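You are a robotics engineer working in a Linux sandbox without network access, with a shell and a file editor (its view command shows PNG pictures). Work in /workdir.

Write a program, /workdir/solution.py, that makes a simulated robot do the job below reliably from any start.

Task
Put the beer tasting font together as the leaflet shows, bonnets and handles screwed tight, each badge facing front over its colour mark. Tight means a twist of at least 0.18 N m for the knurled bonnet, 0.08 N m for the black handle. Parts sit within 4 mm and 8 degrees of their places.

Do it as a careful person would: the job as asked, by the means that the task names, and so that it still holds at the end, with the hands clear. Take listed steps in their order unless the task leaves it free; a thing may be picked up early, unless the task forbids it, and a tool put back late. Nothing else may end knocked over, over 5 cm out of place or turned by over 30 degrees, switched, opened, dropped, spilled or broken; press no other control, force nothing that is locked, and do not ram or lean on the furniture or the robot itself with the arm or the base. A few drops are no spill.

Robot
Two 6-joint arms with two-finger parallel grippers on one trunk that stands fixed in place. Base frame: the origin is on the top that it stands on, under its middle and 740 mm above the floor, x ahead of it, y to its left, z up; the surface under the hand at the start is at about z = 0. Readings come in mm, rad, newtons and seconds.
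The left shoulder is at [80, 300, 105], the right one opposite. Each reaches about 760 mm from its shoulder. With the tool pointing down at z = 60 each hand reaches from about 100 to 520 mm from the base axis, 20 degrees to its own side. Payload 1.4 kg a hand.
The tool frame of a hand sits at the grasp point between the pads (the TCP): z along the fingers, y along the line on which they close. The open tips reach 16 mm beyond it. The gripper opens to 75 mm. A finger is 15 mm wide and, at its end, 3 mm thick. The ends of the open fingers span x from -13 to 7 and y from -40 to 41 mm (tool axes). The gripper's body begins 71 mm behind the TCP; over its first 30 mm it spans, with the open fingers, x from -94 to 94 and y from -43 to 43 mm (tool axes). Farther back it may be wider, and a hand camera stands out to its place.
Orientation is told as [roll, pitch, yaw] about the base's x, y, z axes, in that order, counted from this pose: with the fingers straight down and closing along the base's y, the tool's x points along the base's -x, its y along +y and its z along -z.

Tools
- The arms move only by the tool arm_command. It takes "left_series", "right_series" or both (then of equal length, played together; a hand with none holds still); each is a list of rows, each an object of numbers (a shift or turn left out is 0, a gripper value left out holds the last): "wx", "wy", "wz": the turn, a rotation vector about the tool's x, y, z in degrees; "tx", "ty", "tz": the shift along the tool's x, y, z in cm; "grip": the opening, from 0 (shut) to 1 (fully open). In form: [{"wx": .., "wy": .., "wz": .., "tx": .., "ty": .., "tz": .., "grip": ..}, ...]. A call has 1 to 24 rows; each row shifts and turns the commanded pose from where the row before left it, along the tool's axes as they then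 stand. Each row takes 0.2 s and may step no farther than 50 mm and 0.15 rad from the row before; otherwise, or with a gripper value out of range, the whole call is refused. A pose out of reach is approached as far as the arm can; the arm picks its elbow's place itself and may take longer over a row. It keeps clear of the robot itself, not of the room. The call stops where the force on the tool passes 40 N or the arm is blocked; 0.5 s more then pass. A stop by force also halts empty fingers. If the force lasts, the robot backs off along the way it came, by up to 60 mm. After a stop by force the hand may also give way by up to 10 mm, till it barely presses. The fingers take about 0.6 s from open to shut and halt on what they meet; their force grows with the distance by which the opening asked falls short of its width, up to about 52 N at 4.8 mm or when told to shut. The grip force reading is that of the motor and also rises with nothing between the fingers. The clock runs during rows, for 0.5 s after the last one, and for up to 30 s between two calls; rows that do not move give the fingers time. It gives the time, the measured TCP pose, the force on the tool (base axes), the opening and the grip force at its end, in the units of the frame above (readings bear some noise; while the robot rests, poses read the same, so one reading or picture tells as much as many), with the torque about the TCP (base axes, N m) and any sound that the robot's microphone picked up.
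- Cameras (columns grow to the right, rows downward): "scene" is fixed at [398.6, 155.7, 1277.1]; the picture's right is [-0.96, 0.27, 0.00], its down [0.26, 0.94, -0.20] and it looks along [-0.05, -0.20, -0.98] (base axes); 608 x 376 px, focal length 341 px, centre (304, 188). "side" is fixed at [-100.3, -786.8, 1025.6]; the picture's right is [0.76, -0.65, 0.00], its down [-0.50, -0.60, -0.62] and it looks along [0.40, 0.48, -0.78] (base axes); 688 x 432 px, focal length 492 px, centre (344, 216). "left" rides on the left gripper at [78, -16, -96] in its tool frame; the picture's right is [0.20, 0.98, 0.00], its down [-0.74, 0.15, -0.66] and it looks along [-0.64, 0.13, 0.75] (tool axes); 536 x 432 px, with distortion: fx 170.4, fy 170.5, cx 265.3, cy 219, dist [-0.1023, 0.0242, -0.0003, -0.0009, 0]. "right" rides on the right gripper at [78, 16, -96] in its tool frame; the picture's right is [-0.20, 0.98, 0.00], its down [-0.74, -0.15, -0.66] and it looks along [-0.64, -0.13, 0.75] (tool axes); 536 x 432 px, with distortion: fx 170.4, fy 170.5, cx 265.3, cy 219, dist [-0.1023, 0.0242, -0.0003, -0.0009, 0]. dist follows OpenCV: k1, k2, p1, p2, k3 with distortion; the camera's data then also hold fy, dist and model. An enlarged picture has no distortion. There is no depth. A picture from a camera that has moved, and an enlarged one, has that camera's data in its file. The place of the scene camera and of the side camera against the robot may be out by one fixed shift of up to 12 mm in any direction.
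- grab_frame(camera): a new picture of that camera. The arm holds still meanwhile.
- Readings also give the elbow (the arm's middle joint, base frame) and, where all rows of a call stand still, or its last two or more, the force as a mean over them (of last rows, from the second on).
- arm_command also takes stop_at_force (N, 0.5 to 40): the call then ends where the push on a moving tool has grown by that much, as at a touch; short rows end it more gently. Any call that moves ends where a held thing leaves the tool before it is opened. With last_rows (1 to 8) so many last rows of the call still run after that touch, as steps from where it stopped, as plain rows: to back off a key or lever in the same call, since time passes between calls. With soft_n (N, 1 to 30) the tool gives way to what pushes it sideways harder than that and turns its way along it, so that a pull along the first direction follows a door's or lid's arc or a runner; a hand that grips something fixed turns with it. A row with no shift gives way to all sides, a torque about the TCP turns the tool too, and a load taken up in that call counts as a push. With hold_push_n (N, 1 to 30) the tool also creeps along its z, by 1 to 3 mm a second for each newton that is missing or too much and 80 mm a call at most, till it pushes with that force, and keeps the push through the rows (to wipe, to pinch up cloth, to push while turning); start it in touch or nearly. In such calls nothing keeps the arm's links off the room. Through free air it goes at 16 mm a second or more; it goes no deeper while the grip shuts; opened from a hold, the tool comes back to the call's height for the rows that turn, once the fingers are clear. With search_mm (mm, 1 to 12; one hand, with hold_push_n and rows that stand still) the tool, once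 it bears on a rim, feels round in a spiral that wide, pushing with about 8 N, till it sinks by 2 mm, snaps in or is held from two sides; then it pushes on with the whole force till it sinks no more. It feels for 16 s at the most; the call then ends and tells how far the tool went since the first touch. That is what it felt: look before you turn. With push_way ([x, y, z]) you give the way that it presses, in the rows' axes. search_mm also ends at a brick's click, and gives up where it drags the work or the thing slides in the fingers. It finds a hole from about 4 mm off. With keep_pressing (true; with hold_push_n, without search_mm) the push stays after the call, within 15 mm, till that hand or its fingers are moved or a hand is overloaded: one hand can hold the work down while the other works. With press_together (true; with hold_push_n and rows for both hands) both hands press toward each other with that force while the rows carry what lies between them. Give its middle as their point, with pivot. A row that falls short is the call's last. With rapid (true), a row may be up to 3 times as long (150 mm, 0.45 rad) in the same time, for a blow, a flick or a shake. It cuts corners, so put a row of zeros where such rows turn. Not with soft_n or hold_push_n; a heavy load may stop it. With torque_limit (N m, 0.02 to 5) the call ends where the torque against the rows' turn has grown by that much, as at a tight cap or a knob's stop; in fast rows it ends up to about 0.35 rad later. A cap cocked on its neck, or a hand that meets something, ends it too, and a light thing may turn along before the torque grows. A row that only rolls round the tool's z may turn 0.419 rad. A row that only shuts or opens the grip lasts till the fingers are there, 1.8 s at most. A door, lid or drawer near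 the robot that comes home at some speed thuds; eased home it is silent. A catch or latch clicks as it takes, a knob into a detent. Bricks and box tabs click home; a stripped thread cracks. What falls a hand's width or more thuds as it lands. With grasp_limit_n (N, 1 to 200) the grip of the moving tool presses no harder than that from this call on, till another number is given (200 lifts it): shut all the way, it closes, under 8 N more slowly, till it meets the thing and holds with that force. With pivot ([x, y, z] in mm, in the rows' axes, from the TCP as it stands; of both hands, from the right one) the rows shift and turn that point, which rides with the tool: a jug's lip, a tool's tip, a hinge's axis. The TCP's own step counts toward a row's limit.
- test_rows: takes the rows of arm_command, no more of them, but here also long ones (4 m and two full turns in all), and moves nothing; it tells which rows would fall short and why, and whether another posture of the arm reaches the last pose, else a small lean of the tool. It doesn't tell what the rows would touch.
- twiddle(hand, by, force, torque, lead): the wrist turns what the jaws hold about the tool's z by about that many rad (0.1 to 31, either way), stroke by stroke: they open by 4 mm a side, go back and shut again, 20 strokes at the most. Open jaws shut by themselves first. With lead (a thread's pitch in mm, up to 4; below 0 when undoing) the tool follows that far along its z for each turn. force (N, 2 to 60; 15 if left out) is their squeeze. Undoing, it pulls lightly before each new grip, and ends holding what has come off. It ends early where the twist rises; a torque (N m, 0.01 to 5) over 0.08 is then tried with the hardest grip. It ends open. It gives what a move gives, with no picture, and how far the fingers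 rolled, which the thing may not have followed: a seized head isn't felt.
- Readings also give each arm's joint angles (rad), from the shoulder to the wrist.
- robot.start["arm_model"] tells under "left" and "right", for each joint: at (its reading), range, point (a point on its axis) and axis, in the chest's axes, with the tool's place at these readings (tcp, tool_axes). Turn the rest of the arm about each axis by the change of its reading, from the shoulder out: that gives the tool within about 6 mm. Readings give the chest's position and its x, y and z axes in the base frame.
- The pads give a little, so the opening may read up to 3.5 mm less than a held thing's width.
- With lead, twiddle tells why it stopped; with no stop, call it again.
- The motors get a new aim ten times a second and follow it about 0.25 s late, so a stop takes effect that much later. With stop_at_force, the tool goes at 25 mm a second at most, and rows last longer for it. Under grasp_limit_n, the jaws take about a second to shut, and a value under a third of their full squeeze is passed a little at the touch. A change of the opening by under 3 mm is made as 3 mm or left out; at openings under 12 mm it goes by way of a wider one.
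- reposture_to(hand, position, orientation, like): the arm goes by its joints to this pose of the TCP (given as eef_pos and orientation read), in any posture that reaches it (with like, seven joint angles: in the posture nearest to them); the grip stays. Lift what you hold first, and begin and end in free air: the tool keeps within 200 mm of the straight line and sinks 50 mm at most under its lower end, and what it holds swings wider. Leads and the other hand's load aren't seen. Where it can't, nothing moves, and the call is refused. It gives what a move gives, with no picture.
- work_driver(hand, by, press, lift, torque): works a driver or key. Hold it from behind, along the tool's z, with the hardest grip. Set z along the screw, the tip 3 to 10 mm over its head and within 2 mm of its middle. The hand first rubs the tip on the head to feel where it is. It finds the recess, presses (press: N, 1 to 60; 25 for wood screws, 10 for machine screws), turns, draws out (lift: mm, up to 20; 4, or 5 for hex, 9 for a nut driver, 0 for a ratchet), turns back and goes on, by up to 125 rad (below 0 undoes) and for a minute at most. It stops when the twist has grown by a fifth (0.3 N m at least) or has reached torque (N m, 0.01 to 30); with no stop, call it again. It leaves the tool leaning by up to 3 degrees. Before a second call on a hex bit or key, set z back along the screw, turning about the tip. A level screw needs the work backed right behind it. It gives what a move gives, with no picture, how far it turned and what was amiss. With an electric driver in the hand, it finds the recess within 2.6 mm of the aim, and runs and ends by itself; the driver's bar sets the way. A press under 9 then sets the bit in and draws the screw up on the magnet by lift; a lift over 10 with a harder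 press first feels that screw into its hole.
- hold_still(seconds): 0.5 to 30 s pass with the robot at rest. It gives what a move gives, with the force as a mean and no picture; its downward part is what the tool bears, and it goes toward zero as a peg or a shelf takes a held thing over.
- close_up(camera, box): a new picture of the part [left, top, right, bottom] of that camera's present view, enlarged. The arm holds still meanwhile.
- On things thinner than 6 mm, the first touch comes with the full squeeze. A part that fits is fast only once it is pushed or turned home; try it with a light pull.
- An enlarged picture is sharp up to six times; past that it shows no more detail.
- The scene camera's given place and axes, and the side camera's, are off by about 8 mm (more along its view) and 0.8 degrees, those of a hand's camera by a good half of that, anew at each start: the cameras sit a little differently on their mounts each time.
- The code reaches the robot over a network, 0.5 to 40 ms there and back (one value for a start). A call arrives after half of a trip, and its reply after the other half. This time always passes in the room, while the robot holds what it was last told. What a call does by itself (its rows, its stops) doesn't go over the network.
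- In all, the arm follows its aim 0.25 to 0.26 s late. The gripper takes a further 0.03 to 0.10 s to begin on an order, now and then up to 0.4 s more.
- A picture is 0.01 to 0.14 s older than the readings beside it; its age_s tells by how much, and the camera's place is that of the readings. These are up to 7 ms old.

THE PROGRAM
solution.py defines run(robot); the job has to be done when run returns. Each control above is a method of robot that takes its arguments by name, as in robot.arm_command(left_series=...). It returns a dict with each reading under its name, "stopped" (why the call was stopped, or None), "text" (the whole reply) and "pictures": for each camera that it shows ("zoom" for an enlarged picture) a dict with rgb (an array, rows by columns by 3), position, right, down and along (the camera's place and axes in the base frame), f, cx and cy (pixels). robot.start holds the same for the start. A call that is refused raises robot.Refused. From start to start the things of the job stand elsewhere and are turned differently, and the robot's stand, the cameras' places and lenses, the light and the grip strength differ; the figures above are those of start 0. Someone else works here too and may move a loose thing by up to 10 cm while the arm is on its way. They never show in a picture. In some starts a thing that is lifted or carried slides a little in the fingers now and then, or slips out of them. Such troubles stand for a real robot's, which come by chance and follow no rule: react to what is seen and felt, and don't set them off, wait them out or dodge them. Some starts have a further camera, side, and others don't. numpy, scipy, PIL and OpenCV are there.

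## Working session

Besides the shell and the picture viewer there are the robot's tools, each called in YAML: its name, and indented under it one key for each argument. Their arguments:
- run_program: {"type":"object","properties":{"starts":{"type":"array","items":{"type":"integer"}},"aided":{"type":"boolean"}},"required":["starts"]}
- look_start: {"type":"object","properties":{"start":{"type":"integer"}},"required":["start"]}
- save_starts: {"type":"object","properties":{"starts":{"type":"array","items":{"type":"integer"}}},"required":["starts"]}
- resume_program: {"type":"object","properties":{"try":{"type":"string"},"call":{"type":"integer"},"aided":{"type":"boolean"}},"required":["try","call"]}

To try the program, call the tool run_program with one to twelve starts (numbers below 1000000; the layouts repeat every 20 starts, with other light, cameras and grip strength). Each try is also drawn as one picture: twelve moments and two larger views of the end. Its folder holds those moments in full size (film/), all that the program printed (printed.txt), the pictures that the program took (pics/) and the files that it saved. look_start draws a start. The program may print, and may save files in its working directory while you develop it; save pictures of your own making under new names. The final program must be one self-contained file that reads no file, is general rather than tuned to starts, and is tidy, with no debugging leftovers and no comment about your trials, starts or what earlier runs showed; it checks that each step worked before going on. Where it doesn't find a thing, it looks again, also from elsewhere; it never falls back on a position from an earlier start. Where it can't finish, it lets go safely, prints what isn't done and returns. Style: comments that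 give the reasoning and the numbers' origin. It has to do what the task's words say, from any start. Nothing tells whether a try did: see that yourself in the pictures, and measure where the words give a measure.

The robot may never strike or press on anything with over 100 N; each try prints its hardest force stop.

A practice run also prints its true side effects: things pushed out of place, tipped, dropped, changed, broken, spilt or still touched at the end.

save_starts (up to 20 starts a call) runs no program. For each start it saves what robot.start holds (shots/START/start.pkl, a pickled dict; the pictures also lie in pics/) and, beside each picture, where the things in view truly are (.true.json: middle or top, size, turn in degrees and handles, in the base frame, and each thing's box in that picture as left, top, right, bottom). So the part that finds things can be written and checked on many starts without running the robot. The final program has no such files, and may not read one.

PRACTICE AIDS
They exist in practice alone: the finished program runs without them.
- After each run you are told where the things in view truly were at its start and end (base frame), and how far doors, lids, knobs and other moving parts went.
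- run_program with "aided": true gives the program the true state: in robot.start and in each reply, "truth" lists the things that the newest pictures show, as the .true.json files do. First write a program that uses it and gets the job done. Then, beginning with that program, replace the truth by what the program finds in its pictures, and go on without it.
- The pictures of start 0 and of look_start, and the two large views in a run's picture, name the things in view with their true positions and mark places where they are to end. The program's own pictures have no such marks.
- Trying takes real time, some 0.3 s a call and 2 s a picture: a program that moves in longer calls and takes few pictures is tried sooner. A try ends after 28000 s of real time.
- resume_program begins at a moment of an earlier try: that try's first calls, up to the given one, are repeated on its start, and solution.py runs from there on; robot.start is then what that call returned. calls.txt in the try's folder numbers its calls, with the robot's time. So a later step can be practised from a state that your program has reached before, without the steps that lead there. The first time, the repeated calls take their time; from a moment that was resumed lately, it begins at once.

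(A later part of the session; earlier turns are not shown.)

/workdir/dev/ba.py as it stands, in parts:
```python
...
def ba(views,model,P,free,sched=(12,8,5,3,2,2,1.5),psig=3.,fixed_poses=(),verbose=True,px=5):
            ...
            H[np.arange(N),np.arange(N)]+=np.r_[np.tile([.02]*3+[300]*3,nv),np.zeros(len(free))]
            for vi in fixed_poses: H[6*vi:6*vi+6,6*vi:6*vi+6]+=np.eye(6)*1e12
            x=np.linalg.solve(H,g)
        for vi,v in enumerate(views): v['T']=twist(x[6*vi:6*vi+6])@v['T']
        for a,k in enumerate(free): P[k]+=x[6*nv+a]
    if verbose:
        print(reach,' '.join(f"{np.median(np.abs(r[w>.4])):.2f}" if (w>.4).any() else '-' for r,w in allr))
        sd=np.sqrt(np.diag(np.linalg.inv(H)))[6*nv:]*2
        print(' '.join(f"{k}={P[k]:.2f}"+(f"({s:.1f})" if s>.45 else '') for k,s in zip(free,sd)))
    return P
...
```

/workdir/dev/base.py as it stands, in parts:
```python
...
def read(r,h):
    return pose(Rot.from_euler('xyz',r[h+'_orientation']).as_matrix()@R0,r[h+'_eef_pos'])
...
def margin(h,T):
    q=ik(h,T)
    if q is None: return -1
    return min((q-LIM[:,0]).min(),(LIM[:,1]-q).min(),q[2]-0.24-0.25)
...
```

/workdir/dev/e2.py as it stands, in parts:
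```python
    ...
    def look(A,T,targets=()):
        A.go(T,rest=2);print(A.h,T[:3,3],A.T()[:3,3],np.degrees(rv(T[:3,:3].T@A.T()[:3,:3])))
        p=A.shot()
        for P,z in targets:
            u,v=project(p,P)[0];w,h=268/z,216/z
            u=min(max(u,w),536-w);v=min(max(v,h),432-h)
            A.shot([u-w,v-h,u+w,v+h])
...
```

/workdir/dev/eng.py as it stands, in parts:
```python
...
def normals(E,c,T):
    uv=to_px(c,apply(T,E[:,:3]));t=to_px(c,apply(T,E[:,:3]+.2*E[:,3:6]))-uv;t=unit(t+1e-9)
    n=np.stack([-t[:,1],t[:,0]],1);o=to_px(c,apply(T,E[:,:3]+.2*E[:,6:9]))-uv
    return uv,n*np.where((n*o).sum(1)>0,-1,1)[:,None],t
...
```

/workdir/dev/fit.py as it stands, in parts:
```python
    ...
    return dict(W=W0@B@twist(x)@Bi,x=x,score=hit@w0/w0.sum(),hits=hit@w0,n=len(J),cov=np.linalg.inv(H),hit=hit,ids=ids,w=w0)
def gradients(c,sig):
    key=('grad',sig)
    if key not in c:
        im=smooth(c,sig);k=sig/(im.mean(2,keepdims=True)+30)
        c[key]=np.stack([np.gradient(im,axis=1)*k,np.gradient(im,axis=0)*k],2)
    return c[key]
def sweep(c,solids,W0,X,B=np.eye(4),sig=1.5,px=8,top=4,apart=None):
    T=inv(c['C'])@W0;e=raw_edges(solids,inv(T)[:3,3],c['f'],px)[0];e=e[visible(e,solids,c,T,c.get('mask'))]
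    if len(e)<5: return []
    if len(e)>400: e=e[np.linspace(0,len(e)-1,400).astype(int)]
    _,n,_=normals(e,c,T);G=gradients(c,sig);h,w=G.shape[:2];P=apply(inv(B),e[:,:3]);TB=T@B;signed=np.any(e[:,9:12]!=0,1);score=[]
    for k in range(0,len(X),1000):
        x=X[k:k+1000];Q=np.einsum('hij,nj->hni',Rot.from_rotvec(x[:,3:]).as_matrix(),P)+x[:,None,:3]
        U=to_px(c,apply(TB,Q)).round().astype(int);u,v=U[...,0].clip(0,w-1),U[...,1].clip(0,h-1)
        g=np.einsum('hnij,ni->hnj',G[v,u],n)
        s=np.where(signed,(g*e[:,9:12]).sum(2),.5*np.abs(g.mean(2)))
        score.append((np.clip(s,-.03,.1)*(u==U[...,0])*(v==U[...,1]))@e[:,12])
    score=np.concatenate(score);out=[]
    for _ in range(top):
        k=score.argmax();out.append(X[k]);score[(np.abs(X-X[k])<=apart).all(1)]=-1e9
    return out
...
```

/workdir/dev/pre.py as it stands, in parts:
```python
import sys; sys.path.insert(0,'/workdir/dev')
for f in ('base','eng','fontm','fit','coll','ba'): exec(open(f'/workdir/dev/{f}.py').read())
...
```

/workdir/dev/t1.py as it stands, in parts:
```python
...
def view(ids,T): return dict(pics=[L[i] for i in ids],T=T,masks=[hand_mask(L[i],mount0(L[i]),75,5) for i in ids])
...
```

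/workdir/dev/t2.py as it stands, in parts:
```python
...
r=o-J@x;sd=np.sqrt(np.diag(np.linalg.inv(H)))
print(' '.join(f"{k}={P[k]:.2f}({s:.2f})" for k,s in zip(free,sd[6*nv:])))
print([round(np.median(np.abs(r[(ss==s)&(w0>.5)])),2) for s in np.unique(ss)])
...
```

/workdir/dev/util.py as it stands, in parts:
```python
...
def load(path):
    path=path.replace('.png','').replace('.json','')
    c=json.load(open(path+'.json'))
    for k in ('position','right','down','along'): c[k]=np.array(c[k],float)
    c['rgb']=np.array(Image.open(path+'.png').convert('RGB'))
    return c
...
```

View /workdir/pics/m2.png

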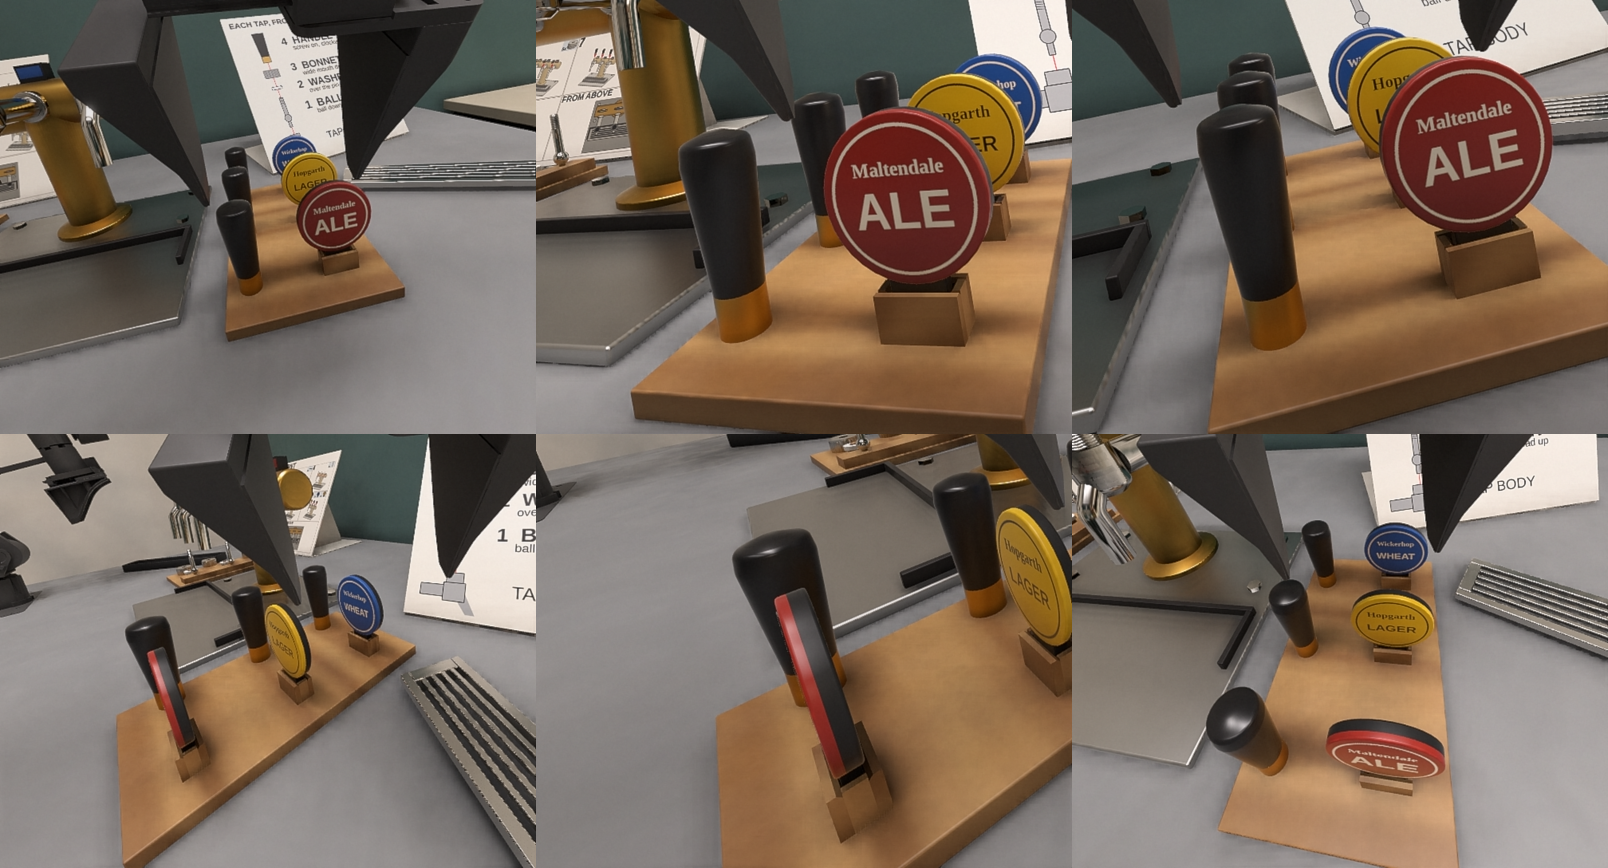

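```bash
mkdir -p /workdir/src; cd /workdir; cat > src/a_geom.py <<'EOF'
import itertools
import math

import cv2
import numpy as np
from scipy.spatial import ConvexHull

DEG = math.pi / 180
X, Y, Z = np.eye(3)


class Failed(Exception):
    """A step could not be done; the message says which."""


# ======================================================================== geometry
# Poses are 4 x 4 matrices in mm. A twist is a shift followed by a rotation vector.

def pose(R=np.eye(3), p=(0, 0, 0)):
    T = np.eye(4)
    T[:3, :3], T[:3, 3] = R, p
    return T


def shift(x=0., y=0., z=0.):
    return pose(p=(x, y, z))


def rotation(vector):
    return cv2.Rodrigues(np.asarray(vector, float))[0]


def turn(axis, angle):
    return pose(rotation(np.asarray(axis) * angle))


def rotvec(R):
    sine = np.array([R[2, 1] - R[1, 2], R[0, 2] - R[2, 0], R[1, 0] - R[0, 1]]) / 2
    size, cosine = np.linalg.norm(sine), (R[0, 0] + R[1, 1] + R[2, 2] - 1) / 2
    if size < 1e-6:
        return sine if cosine > 0 else cv2.Rodrigues(np.array(R[:3, :3]))[0].ravel()
    return sine * math.atan2(size, cosine) / size


def twist(x):
    return pose(rotation(x[3:]), x[:3])


def untwist(T):
    return np.r_[T[:3, 3], rotvec(T)]


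def inv(T):
    return pose(T[:3, :3].T, -T[:3, :3].T @ T[:3, 3])


def apply(T, points):
    return np.asarray(points, float) @ T[:3, :3].T + T[:3, 3]


def adjoint(T):
    """Carries a small twist from the frame T into the frame that T is given in."""
    A = np.kron(np.eye(2), T[:3, :3])
    A[:3, 3:] = np.cross(T[:3, 3], T[:3, :3].T).T
    return A


def unit(v):
    v = np.asarray(v, float)
    return v / np.maximum(np.linalg.norm(v, axis=-1, keepdims=True), 1e-12)


def across(u):
    a = unit(np.cross(u, Y if abs(u[1]) < .9 else X))
    return a, np.cross(u, a)


def flat(x, y, yaw=0., z=0.):
    return shift(x, y, z) @ turn(Z, yaw)


def yaw_of(T):
    return math.atan2(T[1, 0], T[0, 0])


def lean_of(T):
    return math.acos(np.clip(T[2, 2], -1, 1))


def between(A, B, share):
    return pose(A[:3, :3] @ rotation(share * rotvec(inv(A) @ B)),
                A[:3, 3] + share * (B[:3, 3] - A[:3, 3]))


def apart(A, B):
    """Distance and angle between two poses."""
    return np.linalg.norm(A[:3, 3] - B[:3, 3]), np.linalg.norm(rotvec(inv(A) @ B))


def spread(*sigmas):
    return np.diag(np.square(np.hstack(sigmas)))


def lattice(*axes):
    """All combinations of steps; an axis is (reach, step), or 0 to stay put."""
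    steps = [np.arange(-round(a[0] / a[1]), round(a[0] / a[1]) + 1) * a[1] if a else [0.]
             for a in axes]
    return np.stack(np.meshgrid(*steps, indexing='ij'), -1).reshape(-1, len(axes)).astype(float)


# ======================================================================== kinematics
# Link lengths and joint ranges are those of robot.start["arm_model"], in a chain that
# points straight up at zero: yaw, three pitch joints, a sideways joint and the roll.

SIDE = {'left': 1, 'right': -1}
FINGERS_DOWN = pose(np.diag([-1., 1., -1.]))
JOINT_AXES = np.array([Z, Y, Y, Y, X, Z])
LINKS = np.array([[20, 0, 0], [0, 0, 264], [-60, 0, 245], [0, 0, 74], [0, 0, 0], [44, 0, 166.3]])
# The elbow's lower bound keeps the arm 0.25 rad short of stretched, where it is unsteady.
JOINT_RANGE = np.array([[-2.5, 2.5], [-1.536, 2.059], [.49, 3.054],
                        [-1.536, 1.536], [-1.536, 1.536], [-2.059, 2.059]])


def arm_base(hand):
    return np.array([60., 300. * SIDE[hand], 105.])


def pointing(position, heading=0., tilt=0.):
    """Tool pose with the fingers swung up from straight down by tilt, toward heading."""
    return flat(*position[:2], heading, position[2]) @ turn(Y, -tilt) @ FINGERS_DOWN


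def chain(hand, q):
    """A point on each joint's axis, the axes, and the tool's pose."""
    R, p, points, axes = np.eye(3), arm_base(hand), [], []
    for angle, axis, link in zip(q, JOINT_AXES, LINKS):
        points.append(p)
        axes.append(R @ axis)
        R = R @ rotation(axis * angle)
        p = p + R @ link
    return np.array(points), np.array(axes), pose(R, p)


def solve_joints(hand, T):
    """Elbow-up joint angles for a tool pose; out of reach, the elbow comes out straight."""
    R = T[:3, :3]
    wrist = T[:3, 3] - R @ LINKS[5] - arm_base(hand)
    q0 = math.atan2(wrist[1], wrist[0])
    R = rotation(-q0 * Z) @ R
    q4 = -math.asin(min(max(R[1, 2], -1), 1))
    pitch = math.atan2(R[0, 2], R[2, 2]) % (2 * math.pi)
    rest = rotation(-q4 * X) @ rotation(-pitch * Y) @ R
    out = math.hypot(wrist[0], wrist[1]) - LINKS[0, 0] - LINKS[3, 2] * math.sin(pitch)
    up = wrist[2] - LINKS[3, 2] * math.cos(pitch)
    upper, fore = LINKS[1, 2], math.hypot(LINKS[2, 0], LINKS[2, 2])
    bend = math.acos(min(max((out ** 2 + up ** 2 - upper ** 2 - fore ** 2) / (2 * upper * fore), -1), 1))
    q1 = math.atan2(out, up) - math.atan2(fore * math.sin(bend), upper + fore * math.cos(bend))
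    q2 = bend + math.atan2(-LINKS[2, 0], LINKS[2, 2])
    return np.array([q0, q1, q2, pitch - q1 - q2, q4, math.atan2(rest[1, 0], rest[0, 0])])


def joint_room(q):
    """How far (rad) the joint nearest to an end of its range is from it."""
    return min((q - JOINT_RANGE[:, 0]).min(), (JOINT_RANGE[:, 1] - q).min())


def gravity_torques(points, axes, T):
    """Rough load on each joint (N m), from masses guessed by the links' sizes."""
    centres = np.array([(points[1] + points[2]) / 2, (points[2] + points[3]) / 2, points[4],
                        points[4] + 35 * axes[5], apply(T, [-40, 0, -90])])
    weights = np.triu(np.ones((6, 5)), -1) * [1.2, .9, .45, .4, .65] * 9.81e-3
    arms = centres[None] - points[:, None]
    return (weights * (arms[..., 0] * axes[:, None, 1] - arms[..., 1] * axes[:, None, 0])).sum(1)
EOF
cat > src/b_vision.py <<'EOF'


# ======================================================================== solids
# Things are modelled by a few solids. Each can list the edges that it shows to an eye, tell
# which sight lines it blocks, and give its distance from points. Its "look" weighs red, green
# and blue so that the sum rises from the background to the solid; ANY takes any contrast.

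ANY, DARK, WHITE, WARM = (0., 0., 0.), (-1 / 3,) * 3, (0., 0., 1.), (1., 0., -1.)
FLAT_END, NO_END = 'flat', None


def samples(length, gap):
    count = int(np.clip(length / gap, 1, 120))
    return (np.arange(count) + .5) / count


class Solid:
    """edges() yields points, tangent, outward direction and the number of faces seen there:
    one on an outline, two on a crease. A weight of 0 marks a solid that is not looked for."""

    def __init__(self, look=ANY, weight=1.):
        self.look, self.weight = look, weight

    def hides(self, eye, sights):
        return np.zeros(len(sights), bool)

    def distance(self, points):
        return np.full(len(points), np.inf)


class Hull(Solid):
    """The convex hull of some corners, grown by a margin. It only blocks the view."""

    def __init__(self, corners, margin=0.):
        super().__init__(weight=0)
        planes = np.unique(ConvexHull(corners).equations.round(5), axis=0)
        self.normals, self.offsets = planes[:, :3], planes[:, 3] - margin

    def hides(self, eye, sights):
        rate = sights @ self.normals.T
        t = -(self.normals @ eye + self.offsets) / np.where(rate == 0, 1e-9, rate)
        return np.where(rate < 0, t, 0).max(1) < np.where(rate >= 0, t, 1).min(1).clip(max=1)

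    def distance(self, points):
        return (points @ self.normals.T + self.offsets).max(1)


class Box(Solid):
    """With face (an outward normal), only the rim of that face is looked for."""

    def __init__(self, corner, opposite, look=ANY, weight=1., face=None):
        super().__init__(look, weight)
        self.lo, self.hi = np.minimum(corner, opposite) * 1., np.maximum(corner, opposite) * 1.
        self.face = face

    def edges(self, eye, gap):
        for a, sb, sc in itertools.product(range(3), (-1, 1), (-1, 1)):
            along, n1, n2 = np.eye(3)[[a, a - 1, a - 2]] * [[1], [sb], [sc]]
            if self.face is not None and (n1 + n2) @ self.face < .5:
                continue
            start, length = np.where(n1 + n2 > 0, self.hi, self.lo), (self.hi - self.lo)[a]
            points = start + np.outer(samples(length, gap(start + along * length / 2)) * length, along)
            if self.face is None:
                yield points, along, n1 + n2, int((eye - start) @ n1 > 0) + int((eye - start) @ n2 > 0)
            else:
                yield points, along, n1 + n2 - self.face, int((eye - start) @ self.face > 0)

    def hides(self, eye, sights):
        sights = np.where(sights == 0, 1e-9, sights)
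        a, b = (self.lo - eye) / sights, (self.hi - eye) / sights
        return np.minimum(a, b).max(1).clip(min=0) < np.maximum(a, b).min(1).clip(max=1)

    def distance(self, points):
        d = np.maximum(self.lo - points, points - self.hi)
        return np.linalg.norm(np.maximum(d, 0), axis=1) + np.minimum(d.max(1), 0)


class Rod(Solid):
    """A cylinder or cone from a to b. An end is FLAT_END, NO_END (its rim is not looked for)
    or, on a rounded shape, the slope (radius per length) of the cone that carries on."""

    def __init__(self, a, b, r0, r1=None, look=ANY, weight=1., ends=(FLAT_END, FLAT_END), sides=True):
        super().__init__(look, weight)
        self.a, self.b = np.array(a, float), np.array(b, float)
        self.length, self.axis = np.linalg.norm(self.b - self.a), unit(self.b - self.a)
        self.r0, self.r1, self.ends, self.sides = r0, r0 if r1 is None else r1, ends, sides
        self.slope, self.plane = (self.r1 - r0) / self.length, np.array(across(self.axis))

    def edges(self, eye, gap):
        u = self.axis
        for end, centre, r, way in zip(self.ends, (self.a, self.b), (self.r0, self.r1), (-1, 1)):
            if end is not NO_END:
                radial, tangent = circle(self.plane, r, gap(centre))
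                points = centre + r * radial
                this = unit(radial - self.slope * u)
                beyond = way * u if end == FLAT_END else unit(radial - end * u)
                faces = (((eye - points) * this).sum(1) > 0) * 1 + (((eye - points) * beyond).sum(1) > 0)
                yield points, tangent, this + beyond, faces if end == FLAT_END else faces % 2
        height = (eye - self.a) @ u
        out = eye - self.a - height * u
        cosine = (self.r0 + self.slope * height) / max(np.linalg.norm(out), 1e-6)
        if self.sides and abs(cosine) < 1:
            for way in (-1, 1):
                radial = cosine * unit(out) + way * math.sqrt(1 - cosine ** 2) * (unit(out) @ self.plane[0] * self.plane[1] - unit(out) @ self.plane[1] * self.plane[0])
                along, t = u + self.slope * radial, samples(self.length, gap((self.a + self.b) / 2))
                yield self.a + self.r0 * radial + np.outer(t * self.length, along), unit(along), radial, 1

    def hides(self, eye, sights):
        height, rise = (eye - self.a) @ self.axis, sights @ self.axis
        out, drift = self.plane @ (eye - self.a), sights @ self.plane.T
        ends = np.array([[-height], [self.length - height]]) / np.where(rise == 0, 1e-9, rise)
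        t0, t1 = ends.min(0).clip(min=0), ends.max(0).clip(max=1)
        r = self.r0 + self.slope * height - .3
        a = (drift ** 2).sum(1) - (self.slope * rise) ** 2
        b, c = drift @ out - r * self.slope * rise, out @ out - r * r
        t = np.array([t0, t1, np.clip(-b / np.where(a == 0, 1e-9, a), t0, t1)])
        return (t0 < t1) & (((a * t + 2 * b) * t + c).min(0) < 0)

    def distance(self, points):
        height = (points - self.a) @ self.axis
        out = (np.linalg.norm((points - self.a) @ self.plane.T, axis=1)
               - self.r0 - self.slope * np.clip(height, 0, self.length))
        height = np.maximum(-height, height - self.length)
        return np.hypot(np.maximum(out, 0), np.maximum(height, 0)) + np.minimum(np.maximum(out, height), 0)


class Ball(Solid):
    def __init__(self, centre, r, look=ANY, weight=1.):
        super().__init__(look, weight)
        self.centre, self.r = np.array(centre, float), r

    def edges(self, eye, gap):
        u, cosine = unit(eye - self.centre), min(self.r / np.linalg.norm(eye - self.centre), .99)
        radial, tangent = circle(np.array(across(u)), self.r, gap(self.centre))
        yield self.centre + self.r * (cosine * u + math.sqrt(1 - cosine ** 2) * radial), tangent, radial, 1

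    def hides(self, eye, sights):
        t = np.clip(sights @ (self.centre - eye) / (sights ** 2).sum(1), 0, 1)
        return np.linalg.norm(eye + t[:, None] * sights - self.centre, axis=1) < self.r - .3

    def distance(self, points):
        return np.linalg.norm(points - self.centre, axis=1) - self.r


class Ring(Solid):
    """The rim of a round patch or hole on a face with this normal."""

    def __init__(self, centre, normal, r, look=ANY, weight=1.):
        super().__init__(look, weight)
        self.centre, self.normal, self.r = np.array(centre, float), normal, r

    def edges(self, eye, gap):
        radial, tangent = circle(np.array(across(self.normal)), self.r, gap(self.centre))
        yield self.centre + self.r * radial, tangent, radial, int((eye - self.centre) @ self.normal > 0)


class Line(Solid):
    def __init__(self, a, b, outward, look=ANY, weight=1.):
        super().__init__(look, weight)
        self.a, self.b, self.outward = np.array(a, float), np.array(b, float), np.array(outward, float)

    def edges(self, eye, gap):
        t = samples(np.linalg.norm(self.b - self.a), gap((self.a + self.b) / 2))
        yield self.a + np.outer(t, self.b - self.a), unit(self.b - self.a), self.outward, 1


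def circle(plane, r, gap):
    t = samples(2 * math.pi * r, gap) * 2 * math.pi
    cos, sin = np.cos(t), np.sin(t)
    return np.column_stack([cos, sin]) @ plane, np.column_stack([-sin, cos]) @ plane


def upright(x, y, z0, z1, r0, r1=None, **how):
    return Rod((x, y, z0), (x, y, z1), r0, r1, **how)


def turned(profile, **how):
    """A rounded convex shape about z, from (height, radius) pairs, flat on top."""
    slopes = [(b[1] - a[1]) / (b[0] - a[0]) for a, b in zip(profile, profile[1:])]
    return [upright(0, 0, a[0], b[0], a[1], b[1], ends=(NO_END, end), **how)
            for a, b, end in zip(profile, profile[1:], slopes[1:] + [-99.])]


class Thing:
    """Solids with a pose T, all within radius of the point middle (in the thing's axes)."""

    def __init__(self, name, solids, middle, radius, T=None):
        self.name, self.solids, self.middle, self.radius, self.T = name, solids, middle, radius, T

    def centre(self):
        return apply(self.T, self.middle)

    def hides(self, eye, sights):
        hidden = np.zeros(len(sights), bool)
        near = np.flatnonzero(Ball(self.centre(), self.radius).hides(eye, sights))
        if len(near):
            eye, sights = apply(inv(self.T), eye), sights[near] @ self.T[:3, :3]
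            hidden[near] = np.any([s.hides(eye, sights) for s in self.solids], 0)
        return hidden


# ======================================================================== edge fitting

class Picture:
    """A picture with its lens and the pose C of its camera (x right, y down, z ahead)."""

    def __init__(self, data, C=None):
        self.rgb, self.f, self.dist = data['rgb'], data['f'], data.get('dist')
        self.scale = np.array([data['f'], data.get('fy') or data['f']])
        # The given centre counts from the picture's corner, arrays from the first pixel's middle.
        self.centre = np.array([data['cx'], data['cy']]) - .5
        self.size = np.array(self.rgb.shape[1::-1])
        axes = np.column_stack([data['right'], data['down'], data['along']])
        self.C = pose(rotation(rotvec(axes)), data['position']) if C is None else C
        self.cache = {}

    def pixels(self, points):
        """Pixels of points that are given in the camera's axes."""
        xy = points[..., :2] / np.maximum(points[..., 2:], 1e-3)
        if self.dist is not None:
            k1, k2, p1, p2, k3 = self.dist
            r2 = np.minimum((xy ** 2).sum(-1, keepdims=True), 6.)
            xy = xy * (1 + r2 * (k1 + r2 * (k2 + r2 * k3)) + 2 * xy @ [[p2], [p1]]) + r2 * [p2, p1]
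        return self.centre + self.scale * xy

    def shows(self, points, border=3):
        uv = self.pixels(points)
        return (((uv > border) & (uv < self.size - 1 - border)).all(-1)
                & (np.hypot(points[..., 0], points[..., 1]) < 2.4 * points[..., 2]))

    def blurred(self, sigma):
        if sigma not in self.cache:
            self.cache[sigma] = cv2.GaussianBlur(self.rgb.astype(np.float32), (0, 0), sigma)
        return self.cache[sigma]

    def gradients(self, sigma):
        """Colour gradients relative to the brightness, so that the light does not matter."""
        if ('gradients', sigma) not in self.cache:
            image = self.blurred(sigma)
            gain = sigma / (image.mean(2, keepdims=True) + 30)
            self.cache['gradients', sigma] = np.stack([np.gradient(image, axis=k) * gain for k in (1, 0)], 2)
        return self.cache['gradients', sigma]


# Columns of a table of edge points.
POINT, TANGENT, OUTWARD, LOOK, WEIGHT, SOLID = slice(0, 3), slice(3, 6), slice(6, 9), slice(9, 12), 12, 13


def seen_edges(picture, solids, T, blockers=(), spacing=5):
    """Edge points, spacing pixels apart, that solids at the pose T show in the picture."""
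    to_camera = inv(picture.C) @ T
    eye, tables = inv(to_camera)[:3, 3], [np.zeros((0, 14))]

    def gap(point):
        return spacing * math.dist(point, eye) / picture.f

    for k, solid in enumerate(solids):
        for points, tangent, outward, faces in solid.edges(eye, gap) if solid.weight else ():
            e = np.zeros((len(points), 14))
            e[:, POINT], e[:, TANGENT], e[:, OUTWARD], e[:, WEIGHT], e[:, SOLID] = points, tangent, outward, faces, k
            e[e[:, WEIGHT] == 1, LOOK] = solid.look
            e[:, WEIGHT] = solid.weight * np.array([0, 1, .5])[e[:, WEIGHT].astype(int)]
            tables.append(e)
    e = np.concatenate(tables)
    e = e[(e[:, WEIGHT] > 0) & picture.shows(apply(to_camera, e[:, POINT]))]
    # Sight lines stop 0.6 mm short, or a face that merely ends at an edge would hide it.
    sights = e[:, POINT] - eye - .6 * unit(e[:, POINT] - eye)
    hidden = np.zeros(len(e), bool)
    for k, solid in enumerate(solids):
        hidden |= solid.hides(eye, sights) & (e[:, SOLID] != k)
    for thing in blockers:
        hidden |= thing.hides(picture.C[:3, 3], sights @ T[:3, :3].T)
    return e[~hidden]


def edge_pixels(picture, e, to_camera):
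    """Pixel, inward normal and tangent of each edge point."""
    uv, ahead, outside = (picture.pixels(apply(to_camera, e[:, POINT] + .2 * step))
                          for step in (0, e[:, TANGENT], e[:, OUTWARD]))
    tangent = unit(ahead - uv)
    normal = tangent[:, ::-1] * [-1, 1]
    return uv, normal * np.where((normal * (outside - uv)).sum(1) > 0, -1, 1)[:, None], tangent


def edge_candidates(picture, uv, normal, tangent, look, reach):
    """Offset along the normal and relative contrast of the three best edges near each point."""
    step, image = max(.5, reach / 16), picture.blurred(round(max(.7, reach / 8), 1))
    d = np.arange(-reach - 2 * step, reach + 2.5 * step, step)
    line = uv[:, None] + d[:, None] * normal[:, None]
    profile = sum(cv2.remap(image, (line + side * max(step, 1) * tangent[:, None]).astype(np.float32), None,
                            cv2.INTER_LINEAR, borderMode=cv2.BORDER_REPLICATE) for side in (-1.3, 0, 1.3)) / 3
    slope = (profile[:, 2:] - profile[:, :-2]) / (2 * step)
    strength = np.where(look.any(1)[:, None], (slope * look[:, None]).sum(2), np.linalg.norm(slope, axis=2) / 1.7)
    a, b, c = strength[:, :-2], strength[:, 1:-1], strength[:, 2:]
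    contrast = np.where((b >= a) & (b > c), b / (profile[:, 2:-2].mean(2) + 30), 0)
    offset = d[2:-2] + step * .5 * (a - c) / np.minimum(a - 2 * b + c, -1e-6)
    best = np.argsort(-contrast, 1)[:, :3]
    return np.take_along_axis(offset, best, 1), np.take_along_axis(contrast, best, 1)


class Fit:
    """Moves solids from the pose T by the twist x that lays their edges on the pictures'.

    prior is the covariance of x. reaches are the shrinking distances (mrad of view) within
    which edges are sought. score is the share of the model's edges that were found."""

    def __init__(self, pictures, solids, T, prior, reaches, blockers=(), start=None):
        self.x = np.zeros(6) if start is None else np.array(start, float)
        self.T, self.cov, self.score, self.hits, self.count = T @ twist(self.x), prior, 0., 0., 0.
        stiffness = np.linalg.inv(prior)
        for k, reach in enumerate(reaches):
            if k in (0, len(reaches) // 2):
                edges = [seen_edges(p, solids, self.T, blockers) for p in pictures]
            found = [self._search(p, e, reach) for p, e in zip(pictures, edges) if len(e) > 2]
            if not found:
                self.score = self.hits = 0.
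                return
            self._step(*map(np.concatenate, zip(*found)), stiffness)
            self.T = T @ twist(self.x)

    def _search(self, picture, e, reach):
        to_camera, reach = inv(picture.C) @ self.T, max(1.5, reach * picture.f / 1000)
        uv, normal, tangent = edge_pixels(picture, e, to_camera)
        moved = picture.pixels(apply(to_camera, e[:, None, POINT] + .01 * np.eye(3)))
        rate = ((moved - uv[:, None]) * normal[:, None]).sum(2) / .01
        return (np.hstack([rate, np.cross(e[:, POINT], rate)]), e[:, WEIGHT], np.full(len(e), reach),
                *edge_candidates(picture, uv, normal, tangent, e[:, LOOK], reach))

    def _step(self, J, weight, reach, offsets, contrasts, stiffness):
        """Robust least squares, in which each point takes its likeliest candidate anew.
        A contrast of 0.008 is the cameras' grain; from 0.05 on an edge is plain."""
        d, rows = np.zeros(6), np.arange(len(J))
        for width in np.outer((.6, .6, .3, .3, .3, .3), reach):
            errors = offsets - (J @ d)[:, None]
            pick = (np.minimum(contrasts, .12) * np.exp(-.5 * (errors / width[:, None]) ** 2)).argmax(1)
            error, contrast = errors[rows, pick], contrasts[rows, pick] - .008
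            w = weight * np.clip(contrast / .04, 0, 1) / (2 * width * (1 + (error / width) ** 2)) ** 2
            self.cov = np.linalg.inv(J.T @ (J * w[:, None]) + stiffness)
            d = self.cov @ (J.T @ (offsets[rows, pick] * w) - stiffness @ self.x)
        self.x = untwist(twist(self.x) @ twist(d))
        self.hits = weight @ (np.clip(contrast / .02, 0, 1) * np.exp(-.5 * (error / np.maximum(.7, reach / 3)) ** 2))
        self.count = weight.sum()
        self.score = self.hits / self.count


def sweep(pictures, solids, T, twists, gaps, blockers=(), frame=np.eye(4), blur=1.5, keep=3):
    """Those of the twists (in a frame given in the solids' axes) that fit the pictures best,
    at least gaps apart: starts for a Fit whose first guess may be far out."""
    scores = np.zeros(len(twists))
    turns, which = np.unique(twists[:, 3:], axis=0, return_inverse=True)
    turns = np.array([rotation(v) for v in turns])
    for picture in pictures:
        e = seen_edges(picture, solids, T, blockers, spacing=7)
        if len(e) < 5:
            continue
        e = e[np.linspace(0, len(e) - 1, min(len(e), 250)).astype(int)]
        normal = edge_pixels(picture, e, inv(picture.C) @ T)[1]
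        points, gradients = apply(inv(frame), e[:, POINT]) @ turns.transpose(0, 2, 1), picture.gradients(blur)
        for k in range(0, len(twists), 1000):
            some = slice(k, k + 1000)
            moved = apply(inv(picture.C) @ T @ frame, points[which.ravel()[some]] + twists[some, None, :3])
            uv = picture.pixels(moved).round().astype(int)
            inside = uv.clip(0, picture.size - 1)
            slope = np.einsum('hnij,ni->hnj', gradients[inside[..., 1], inside[..., 0]], normal)
            strength = np.where(e[:, LOOK].any(1), (slope * e[:, LOOK]).sum(2), .5 * np.abs(slope.mean(2)))
            scores[some] += (strength.clip(-.03, .1) * (inside == uv).all(2)) @ e[:, WEIGHT]
    best = []
    for _ in range(keep):
        x = twists[scores.argmax()]
        best.append(untwist(frame @ twist(x) @ inv(frame)))
        scores[(np.abs(twists - x) <= gaps).all(1)] = -np.inf
    return best
EOF
cat > dev/pre2.py <<'EOF'
import sys,glob,pickle,time,json,os
sys.path.insert(0,'/workdir/dev')
for f in sorted(glob.glob('/workdir/src/*.py')): exec(compile(open(f).read(),f,'exec'))
from util import montage,load
np.set_printoptions(precision=2,suppress=True,linewidth=200)
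def overlay(p,items,blockers=(),scale=1,px=4,flip=True):
    im=cv2.resize(p.rgb,None,fx=scale,fy=scale,interpolation=cv2.INTER_CUBIC)
    for solids,T in items:
        E=seen_edges(p,solids,T,blockers,px)
        for (u,v),e in zip(p.pixels(apply(inv(p.C)@T,E[:,:3])),E):
            cv2.circle(im,(int(((u+.5)*scale-.5)*16),int(((v+.5)*scale-.5)*16)),12,(0,255,0) if np.any(e[9:12]) else (255,0,255),-1,cv2.LINE_AA,4)
    return np.ascontiguousarray(im[::-1,::-1]) if flip else im
import re
def bundle(views,model,P,free,sched=(20,12,8,5,4,3,3),psig=3.,pose_sigma=(8,8,8,.05,.05,.05),verbose=True):
    """views: dicts with pics (sharing C per group), blockers; model(P)-> list of (solids,T). Camera poses are free."""
    global samples
    P=dict(P);P0=dict(P);nv=len(views);N=6*nv+len(free);orig=samples
    def allpts(S,T,eye,f,rec):
        global samples
        out=[];e=apply(inv(T),eye)
        for k,s in enumerate(S):
            if not s.weight: continue
            key=(k,);cnt=[0]
            def smp(length,gap):
                kk=(k,cnt[0]);cnt[0]+=1
                if kk not in rec: rec[kk]=orig(length,gap)
                return rec[kk]
            samples=smp
            for pts,*_ in s.edges(e,lambda p:5*math.dist(p,e)/f): out.append(pts)
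        samples=orig
        return np.concatenate(out)
    from scipy.spatial import cKDTree
    for reach in sched:
        items=model(P);pert=[model({**P,k:P[k]+.05}) for k in free];data=[]
        same=[[pickle.dumps([[sorted((a,np.asarray(b).tobytes()) for a,b in s.__dict__.items() if a not in('ends','face')) for s in S],T.tobytes()]) for S,T in m] for m in [items]+pert]
        for vi,v in enumerate(views):
            for p in v['pics']:
                for ii,(S,T) in enumerate(items):
                    if 'only' in v and ii not in v['only']: continue
                    bl=[Thing('',s2,(0,0,0),1e3,T2) for jj,(s2,T2) in enumerate(items) if jj!=ii]+([Thing('',v['hand'],(0,0,0),1e3,p.C@inv(v['M']))] if 'hand' in v else [])
                    e=seen_edges(p,S,T,bl)
                    if len(e)<3: continue
                    tc=inv(p.C)@T;uv,n,t=edge_pixels(p,e,tc);rc=max(1.5,reach*p.f/1000)
                    off,pw=edge_candidates(p,uv,n,t,e[:,LOOK],rc);Q=apply(tc,e[:,:3])
                    G=((p.pixels(Q[:,None]+.01*np.eye(3))-uv[:,None])*n[:,None]).sum(2)/.01
                    J=np.zeros((len(e),N));J[:,6*vi:6*vi+6]=np.hstack([G,np.cross(Q,G)])
                    rec={};A=allpts(S,T,p.C[:3,3],p.f,rec);idx=cKDTree(A).query(e[:,:3])[1]
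                    for a,m in enumerate(pert):
                        if same[a+1][ii]==same[0][ii]: continue
                        B=allpts(*m[ii],p.C[:3,3],p.f,rec)
                        if len(B)==len(A): J[:,6*nv+a]=((apply(inv(p.C)@m[ii][1],B[idx])-Q)*G).sum(1)/.05
                    data.append((J,off,pw,e[:,WEIGHT],rc))
        x=np.zeros(N)
        for it in range(8):
            H=np.zeros((N,N));g=np.zeros(N);allr=[]
            for J,off,pw,w0,rc in data:
                s=rc*(.6 if it<3 else .3);d=off-(J@x)[:,None];b=(np.minimum(pw,.12)*np.exp(-.5*(d/s)**2)).argmax(1);i=np.arange(len(b))
                r=d[i,b];w1=np.clip((pw[i,b]-.01)/.05,0,1)*w0;w=w1/(1+(r/s)**2)**2
                H+=J.T@(J*w[:,None]);g+=J.T@(off[i,b]*w);allr.append(np.abs(r[w1>.4]))
            for a,k in enumerate(free): H[6*nv+a,6*nv+a]+=1/psig**2;g[6*nv+a]-=(P[k]-P0[k])/psig**2
            for vi,v in enumerate(views): H[6*vi:6*vi+6,6*vi:6*vi+6]+=np.diag(1/np.square(v.get('sigma',pose_sigma)))
            x=np.linalg.solve(H,g)
        for vi,v in enumerate(views):
            for p in v['pics']: p.C=p.C@inv(twist(x[6*vi:6*vi+6]))
        for a,k in enumerate(free): P[k]+=x[6*nv+a]
    if verbose:
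        sd=np.sqrt(np.diag(np.linalg.inv(H)))[6*nv:]*2
        print('median px',np.median(np.concatenate(allr)).round(2),' '.join(f"{k}={P[k]:.2f}"+(f"({s:.1f})" if s>.3 else '') for k,s in zip(free,sd)))
    return P
EOF
python -c "
exec(open('dev/pre2.py').read())
P,_,_=pickle.load(open('dev/font3.pkl','rb'));print({k:round(float(v),1) for k,v in P.items()})
q=np.array([.3,.4,1.5,.7,.3,-.5]);print(solve_joints('left',chain('left',q)[2]),gravity_torques(*chain('left',q)))
"
```

```text
{'px0': -194.7, 'px1': 51.2, 'py': 147.5, 'pz': 4.0, 'fx0': -82.3, 'fx1': -77.0, 'fz': 12.7, 'fy0': 135.8, 'fy1': 140.9, 'fxe': -133.3, 'colr': 27.4, 'flr': 43.1, 'flz': 8.0, 'barz': 163.8, 'barr': 26.5, 'bary': 128.0, 'sx': 7.3, 'sy': 14.5, 'sz0': 184.0, 'sz1': 208.6, 'my': 12.2, 'mz0': 194.4, 'mz1': 205.9, 'pitch': 95.0, 'tx': -89.7, 'tz': 191.5, 'tr': 10.9, 'tbz': 175.0, 'tbr': 13.2, 'tb0': 150.0, 'bore': 7.5, 'shr': 9.0, 'shz': 160.6, 'nutr': 15.0, 'nutx': -33.0, 'FX': 447.3, 'FY': -151.1, 'FA': 0.0, 'ax': 110.1, 'ay0': -66.7, 'ay1': 63.1, 'az': 10.0, 'bx': 100.8, 'by0': -60.9, 'by1': -30.5, 'bz': 21.8, 'AX': 432.0, 'AY': 100.0, 'AA': 3.6, 'hx': 106.1, 'hy0': -61.7, 'hy1': 59.2, 'HX': 338.0, 'HY': -400.0, 'HA': 0.8, 'kx': 7.1, 'ky': 14.3, 'kz': 24.9, 'ky0': -28.0, 'hy': 45.0, 'wr': 10.8, 'wz0': 18.0, 'wz1': 23.2, 'wi': 5.2, 'pinr': 3.8, 'ballr': 6.1, 'ballz': 29.1, 'pinz': 75.0, 'piny': -45.6, 'bor': 15.9, 'boz': 26.2, 'boi': 5.0, 'boy': 45.0, 'her': 8.2, 'hez': 21.1, 'hr0': 9.0, 'hr1': 13.0, 'hz1': 80.0, 'bdr': 28.2, 'bdz': 56.1, 'bdt': 3.0}
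[ 0.3  0.4  1.5  0.7  0.3 -0.5] [ 0.    8.68  5.65  0.85 -0.17  0.01]
```

```bash
cd /workdir; cat > src/d_hand.py <<'EOF'


# ======================================================================== the hand's shape
# Tool axes; y counts from a pad's face. Measured in pictures of the gripper: each finger is a
# triangle with a straight edge on the camera's side and a long wing on the other.

FINGER = np.array([[7, 0, 16], [-6, 0, 16], [7, 3.4, 16], [-6, 3.4, 16], [14, 0, -66],
                   [13, 26, -52], [13, 26, -70], [-50, 0, -38], [-50, 12, -38], [-50, 20, -70], [-50, 0, -70]])
WING = np.array([[x, y, z] for x, z in ((-50, -38), (-50, -70), (-90, -63), (-90, -70)) for y in (0, 14)])
PAD_CORNER = np.array([7., 0., 16.])
FULL_WIDTH = 75.


def hand_solids(width, margin):
    fingers = [Hull((part + [0, width / 2, 0]) * [1, s, 1], margin) for part in (FINGER, WING) for s in (-1, 1)]
    return fingers + [Box((-94, -46, -64), (14, 46, -110), weight=0), upright(-44, 0, -200, -110, 38, weight=0)]


def finger_edges(width, eye):
    """The fingers' outlines as the hand's camera, at eye, sees them against the table."""
    lines = []
    for s in (-1, 1):
        def line(a, b, outward, weight=1.):
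            a, b = ((np.array(p) + [0, width / 2, 0]) * [1, s, 1] for p in (a, b))
            lines.append(Line(a, b, np.array(outward) * [1, s, 1], DARK, weight))

        beside = s * eye[1] - width / 2
        line((9.7, 8.1, -18.5), (11.6, 19.45, -48), Y)
        for y in (.6, 1.1):
            line((7, y, 16), (7, y + .3, 16), Z, 2.)
        if beside < -5:
            line((7.1, 3.5, 13.5), (9.4, 6.85, -13.5), Y)
            if width > 10:
                line((-6.2, -.3, 14), (-50.5, 2.2, -38), -Y)
        elif beside > 5 and width > 10:
            line((7, -.75, 14), (15.3, 2.4, -48), -Y)
    return lines


def hand_balls(width, eye):
    """Points with radii that cover the hand and its camera, for keeping clear of things."""
    balls = []
    for z in (16, 8, 0, -10, -20, -30, -40, -50, -60, -68):
        wing, edge = np.interp(-z, [-16, 38, 52, 63], [-6, -50, -64, -90]), np.interp(-z, [-16, 68], [7, 14])
        thick = np.interp(-z, [-16, 16, 52], [3.4, 7.5, 26])
        for x in np.linspace(wing, edge, int((edge - wing) / 11) + 2):
            outside = min(thick, np.interp(x, [-90, -50, 13], [14, 20, 26]))
            balls += [(x, s * (width / 2 + y), z, 0) for s in (-1, 1) for y in (0, outside)]
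    balls += [(x, y, -84, 13) for x in np.linspace(-80, 0, 6) for y in (-31, -10, 10, 31)]
    balls += [(-44, 0, z, r) for z, r in ((-112, 34), (-140, 36), (-166, 42))]
    lens = eye + [7, 0, -9]
    balls += [(*lens, 30)] + [(*(lens + t * ([-13, 0, -122] - lens)), 14) for t in (.35, .55, .75)]
    return np.array(balls)


def find_mount(pictures, widths, nominal):
    """The camera's pose in the tool's axes, from pictures of the fingers at several openings.
    It is within 13 mm and about half a degree of the nominal one."""
    def fit(picture, width):
        return [picture], finger_edges(width, nominal[:3, 3]), np.eye(4)

    for picture in pictures:
        picture.C = nominal
    shifts = lattice((13.5, 1.5), (10.5, 1.5), (13.5, 1.5), 0, 0, 0)
    views = [(p, finger_edges(w, nominal[:3, 3])) for p, w in zip(pictures, widths)]
    start = sweep(views, np.eye(4), shifts, 0, blur=3., keep=1)[0]
    fit = Fit(views, np.eye(4), spread([8] * 3, [.004] * 3), (16, 10, 7, 5, 4, 4), start=start)
    return inv(fit.T) @ nominal, fit.score


# ======================================================================== the arm's errors

class Posture:
    """Where the tool truly is at given joint readings, learnt from sightings of known things.

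    A Kalman filter holds the joints' zero errors, the base's and the tool's offsets, the
    joints' give under gravity, and a rest that holds only near the last sighting. Together
    they reach 20 mm and 6 degrees; what is left after a few sightings is about a millimetre."""

    ZERO, BASE, TOOL, GIVE, NEAR = slice(0, 6), slice(6, 12), slice(12, 18), slice(18, 24), slice(24, 30)
    NEAR_SIGMA = (.002, .002, .002, .003, .003, .003)
    BASE_PIVOT = shift(400, 0, 0)

    def __init__(self, hand):
        self.hand, self.last = hand, np.zeros(6)
        self.x = np.zeros(30)
        self.x[self.GIVE] = 0, .0015, .001, .007, .007, 0
        self.cov = spread((.015, .015, .02, .04, .04, .05), (12, 12, 4, .004, .004, .015),
                          [1.] * 3, [.008] * 3, (0, .001, .0015, .006, .006, 0), self.NEAR_SIGMA)

    def nearness(self, q):
        return math.exp(-((q - self.last) ** 2).sum() / .5)

    def bent(self, q):
        load = gravity_torques(*chain(self.hand, q))
        return q + self.x[self.ZERO] + load * self.x[self.GIVE] + self.nearness(q) * self.x[self.NEAR]

    def base(self):
        return self.BASE_PIVOT @ twist(self.x[self.BASE]) @ inv(self.BASE_PIVOT)

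    def tool(self, q):
        return self.base() @ chain(self.hand, self.bent(q))[2] @ twist(self.x[self.TOOL])

    def joints(self, T):
        """The readings at which the tool truly is at T."""
        q = want = solve_joints(self.hand, inv(self.base()) @ T @ inv(twist(self.x[self.TOOL])))
        for _ in range(2):
            q = q + want - self.bent(q)
        return q

    def move_to(self, q):
        """Prepares for a sighting at q. Returns the tool's world twist per unit of each error."""
        if not np.array_equal(q, self.last):
            keep = np.ones(30)
            keep[self.NEAR] = self.nearness(q)
            self.x, self.cov, self.last = self.x * keep, self.cov * np.outer(keep, keep), q
            self.cov[self.NEAR, self.NEAR] += spread(self.NEAR_SIGMA) * (1.05 - keep[-1] ** 2)
        points, axes, T = chain(self.hand, self.bent(q))
        J = adjoint(self.base()) @ np.hstack([np.cross(points, axes), axes]).T
        return np.hstack([J, adjoint(self.BASE_PIVOT), adjoint(self.tool(q)), J * gravity_torques(points, axes, T), J])

    def learn(self, rate, prior, x, cov):
        """A fit found the twist x = rate @ errors + others, its covariance fell from prior to cov."""
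        gain = self.cov @ rate.T @ np.linalg.inv(prior)
        self.x = self.x + gain @ x
        self.cov = self.cov - gain @ (prior - cov) @ gain.T
EOF
python - <<'EOF'
import re
s=open('/workdir/src/b_vision.py').read()
s=s.replace('''    """Moves solids from the pose T by the twist x that lays their edges on the pictures'.

    prior is the covariance of x.''','''    """Moves a model from the pose T by the twist x that lays its edges on the pictures'.

    views pairs each picture with the model's solids. prior is the covariance of x.''')
s=s.replace("def __init__(self, pictures, solids, T, prior, reaches, blockers=(), start=None):","def __init__(self, views, T, prior, reaches, blockers=(), start=None):")
s=s.replace("edges = [seen_edges(p, solids, self.T, blockers) for p in pictures]","edges = [(p, seen_edges(p, solids, self.T, blockers)) for p, solids in views]")
s=s.replace("for p, e in zip(pictures, edges) if len(e) > 2]","for p, e in edges if len(e) > 2]")
s=s.replace("def sweep(pictures, solids, T,","def sweep(views, T,").replace("    for picture in pictures:\n        e = seen_edges(picture, solids, T, blockers, spacing=7)","    for picture, solids in views:\n        e = seen_edges(picture, solids, T, blockers, spacing=7)")
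open('/workdir/src/b_vision.py','w').write(s)
s=open('/workdir/src/d_hand.py').read()
s=s.replace('''    def fit(picture, width):
        return [picture], finger_edges(width, nominal[:3, 3]), np.eye(4)

''','')
open('/workdir/src/d_hand.py','w').write(s)
EOF
cat > dev/t6.py <<'EOF'
exec(open('dev/pre2.py').read())
out={}
for d in sorted(glob.glob('runs/00[89]*')):
    L=pickle.load(open(d+'/log.pkl','rb'))
    for h in SIDE:
        cs=[c for c in L if c['hand']==h and (c.get('cal') or c.get('tag')=='cal')];ps=[Picture(c) for c in cs];t=time.time()
        N=inv(cs[0]['T'])@ps[0].C
        M,sc=find_mount(ps,[c['width'] for c in cs],N);print(d,h,M[:3,3],rotvec(M@inv(N))/DEG,round(sc,2),round(time.time()-t,2));out[d,h]=M
pickle.dump(out,open('dev/mounts.pkl','wb'))
EOF
python dev/t6.py
```

```text
runs/008_start0 left [ 85.41 -13.96 -98.96] [0.06 0.12 0.16] 0.68 0.68
runs/008_start0 right [  82.89   16.6  -101.94] [-0.58  0.13 -0.17] 0.68 0.58
runs/008_start20 left [ 74.   -14.   -92.54] [0.62 0.19 0.25] 0.68 0.6
runs/008_start20 right [  86.52   18.84 -100.33] [-0.22 -0.   -0.37] 0.55 0.6
runs/008_start40 left [ 79.86 -13.31 -90.59] [ 0.16 -0.21 -0.15] 0.58 0.63
runs/008_start40 right [ 81.6   17.29 -99.34] [-0.5   0.14 -0.2 ] 0.64 0.54
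runs/008_start60 left [ 75.05 -15.25 -91.41] [0.58 0.04 0.15] 0.7 0.61
runs/008_start60 right [ 86.05  15.19 -98.95] [-0.47 -0.01 -0.29] 0.69 0.63
runs/009_start0 left [ 85.37 -13.98 -99.01] [0.05 0.14 0.17] 0.68 0.59
runs/009_start0 right [  82.82   16.67 -101.99] [-0.57  0.13 -0.12] 0.67 0.63
```

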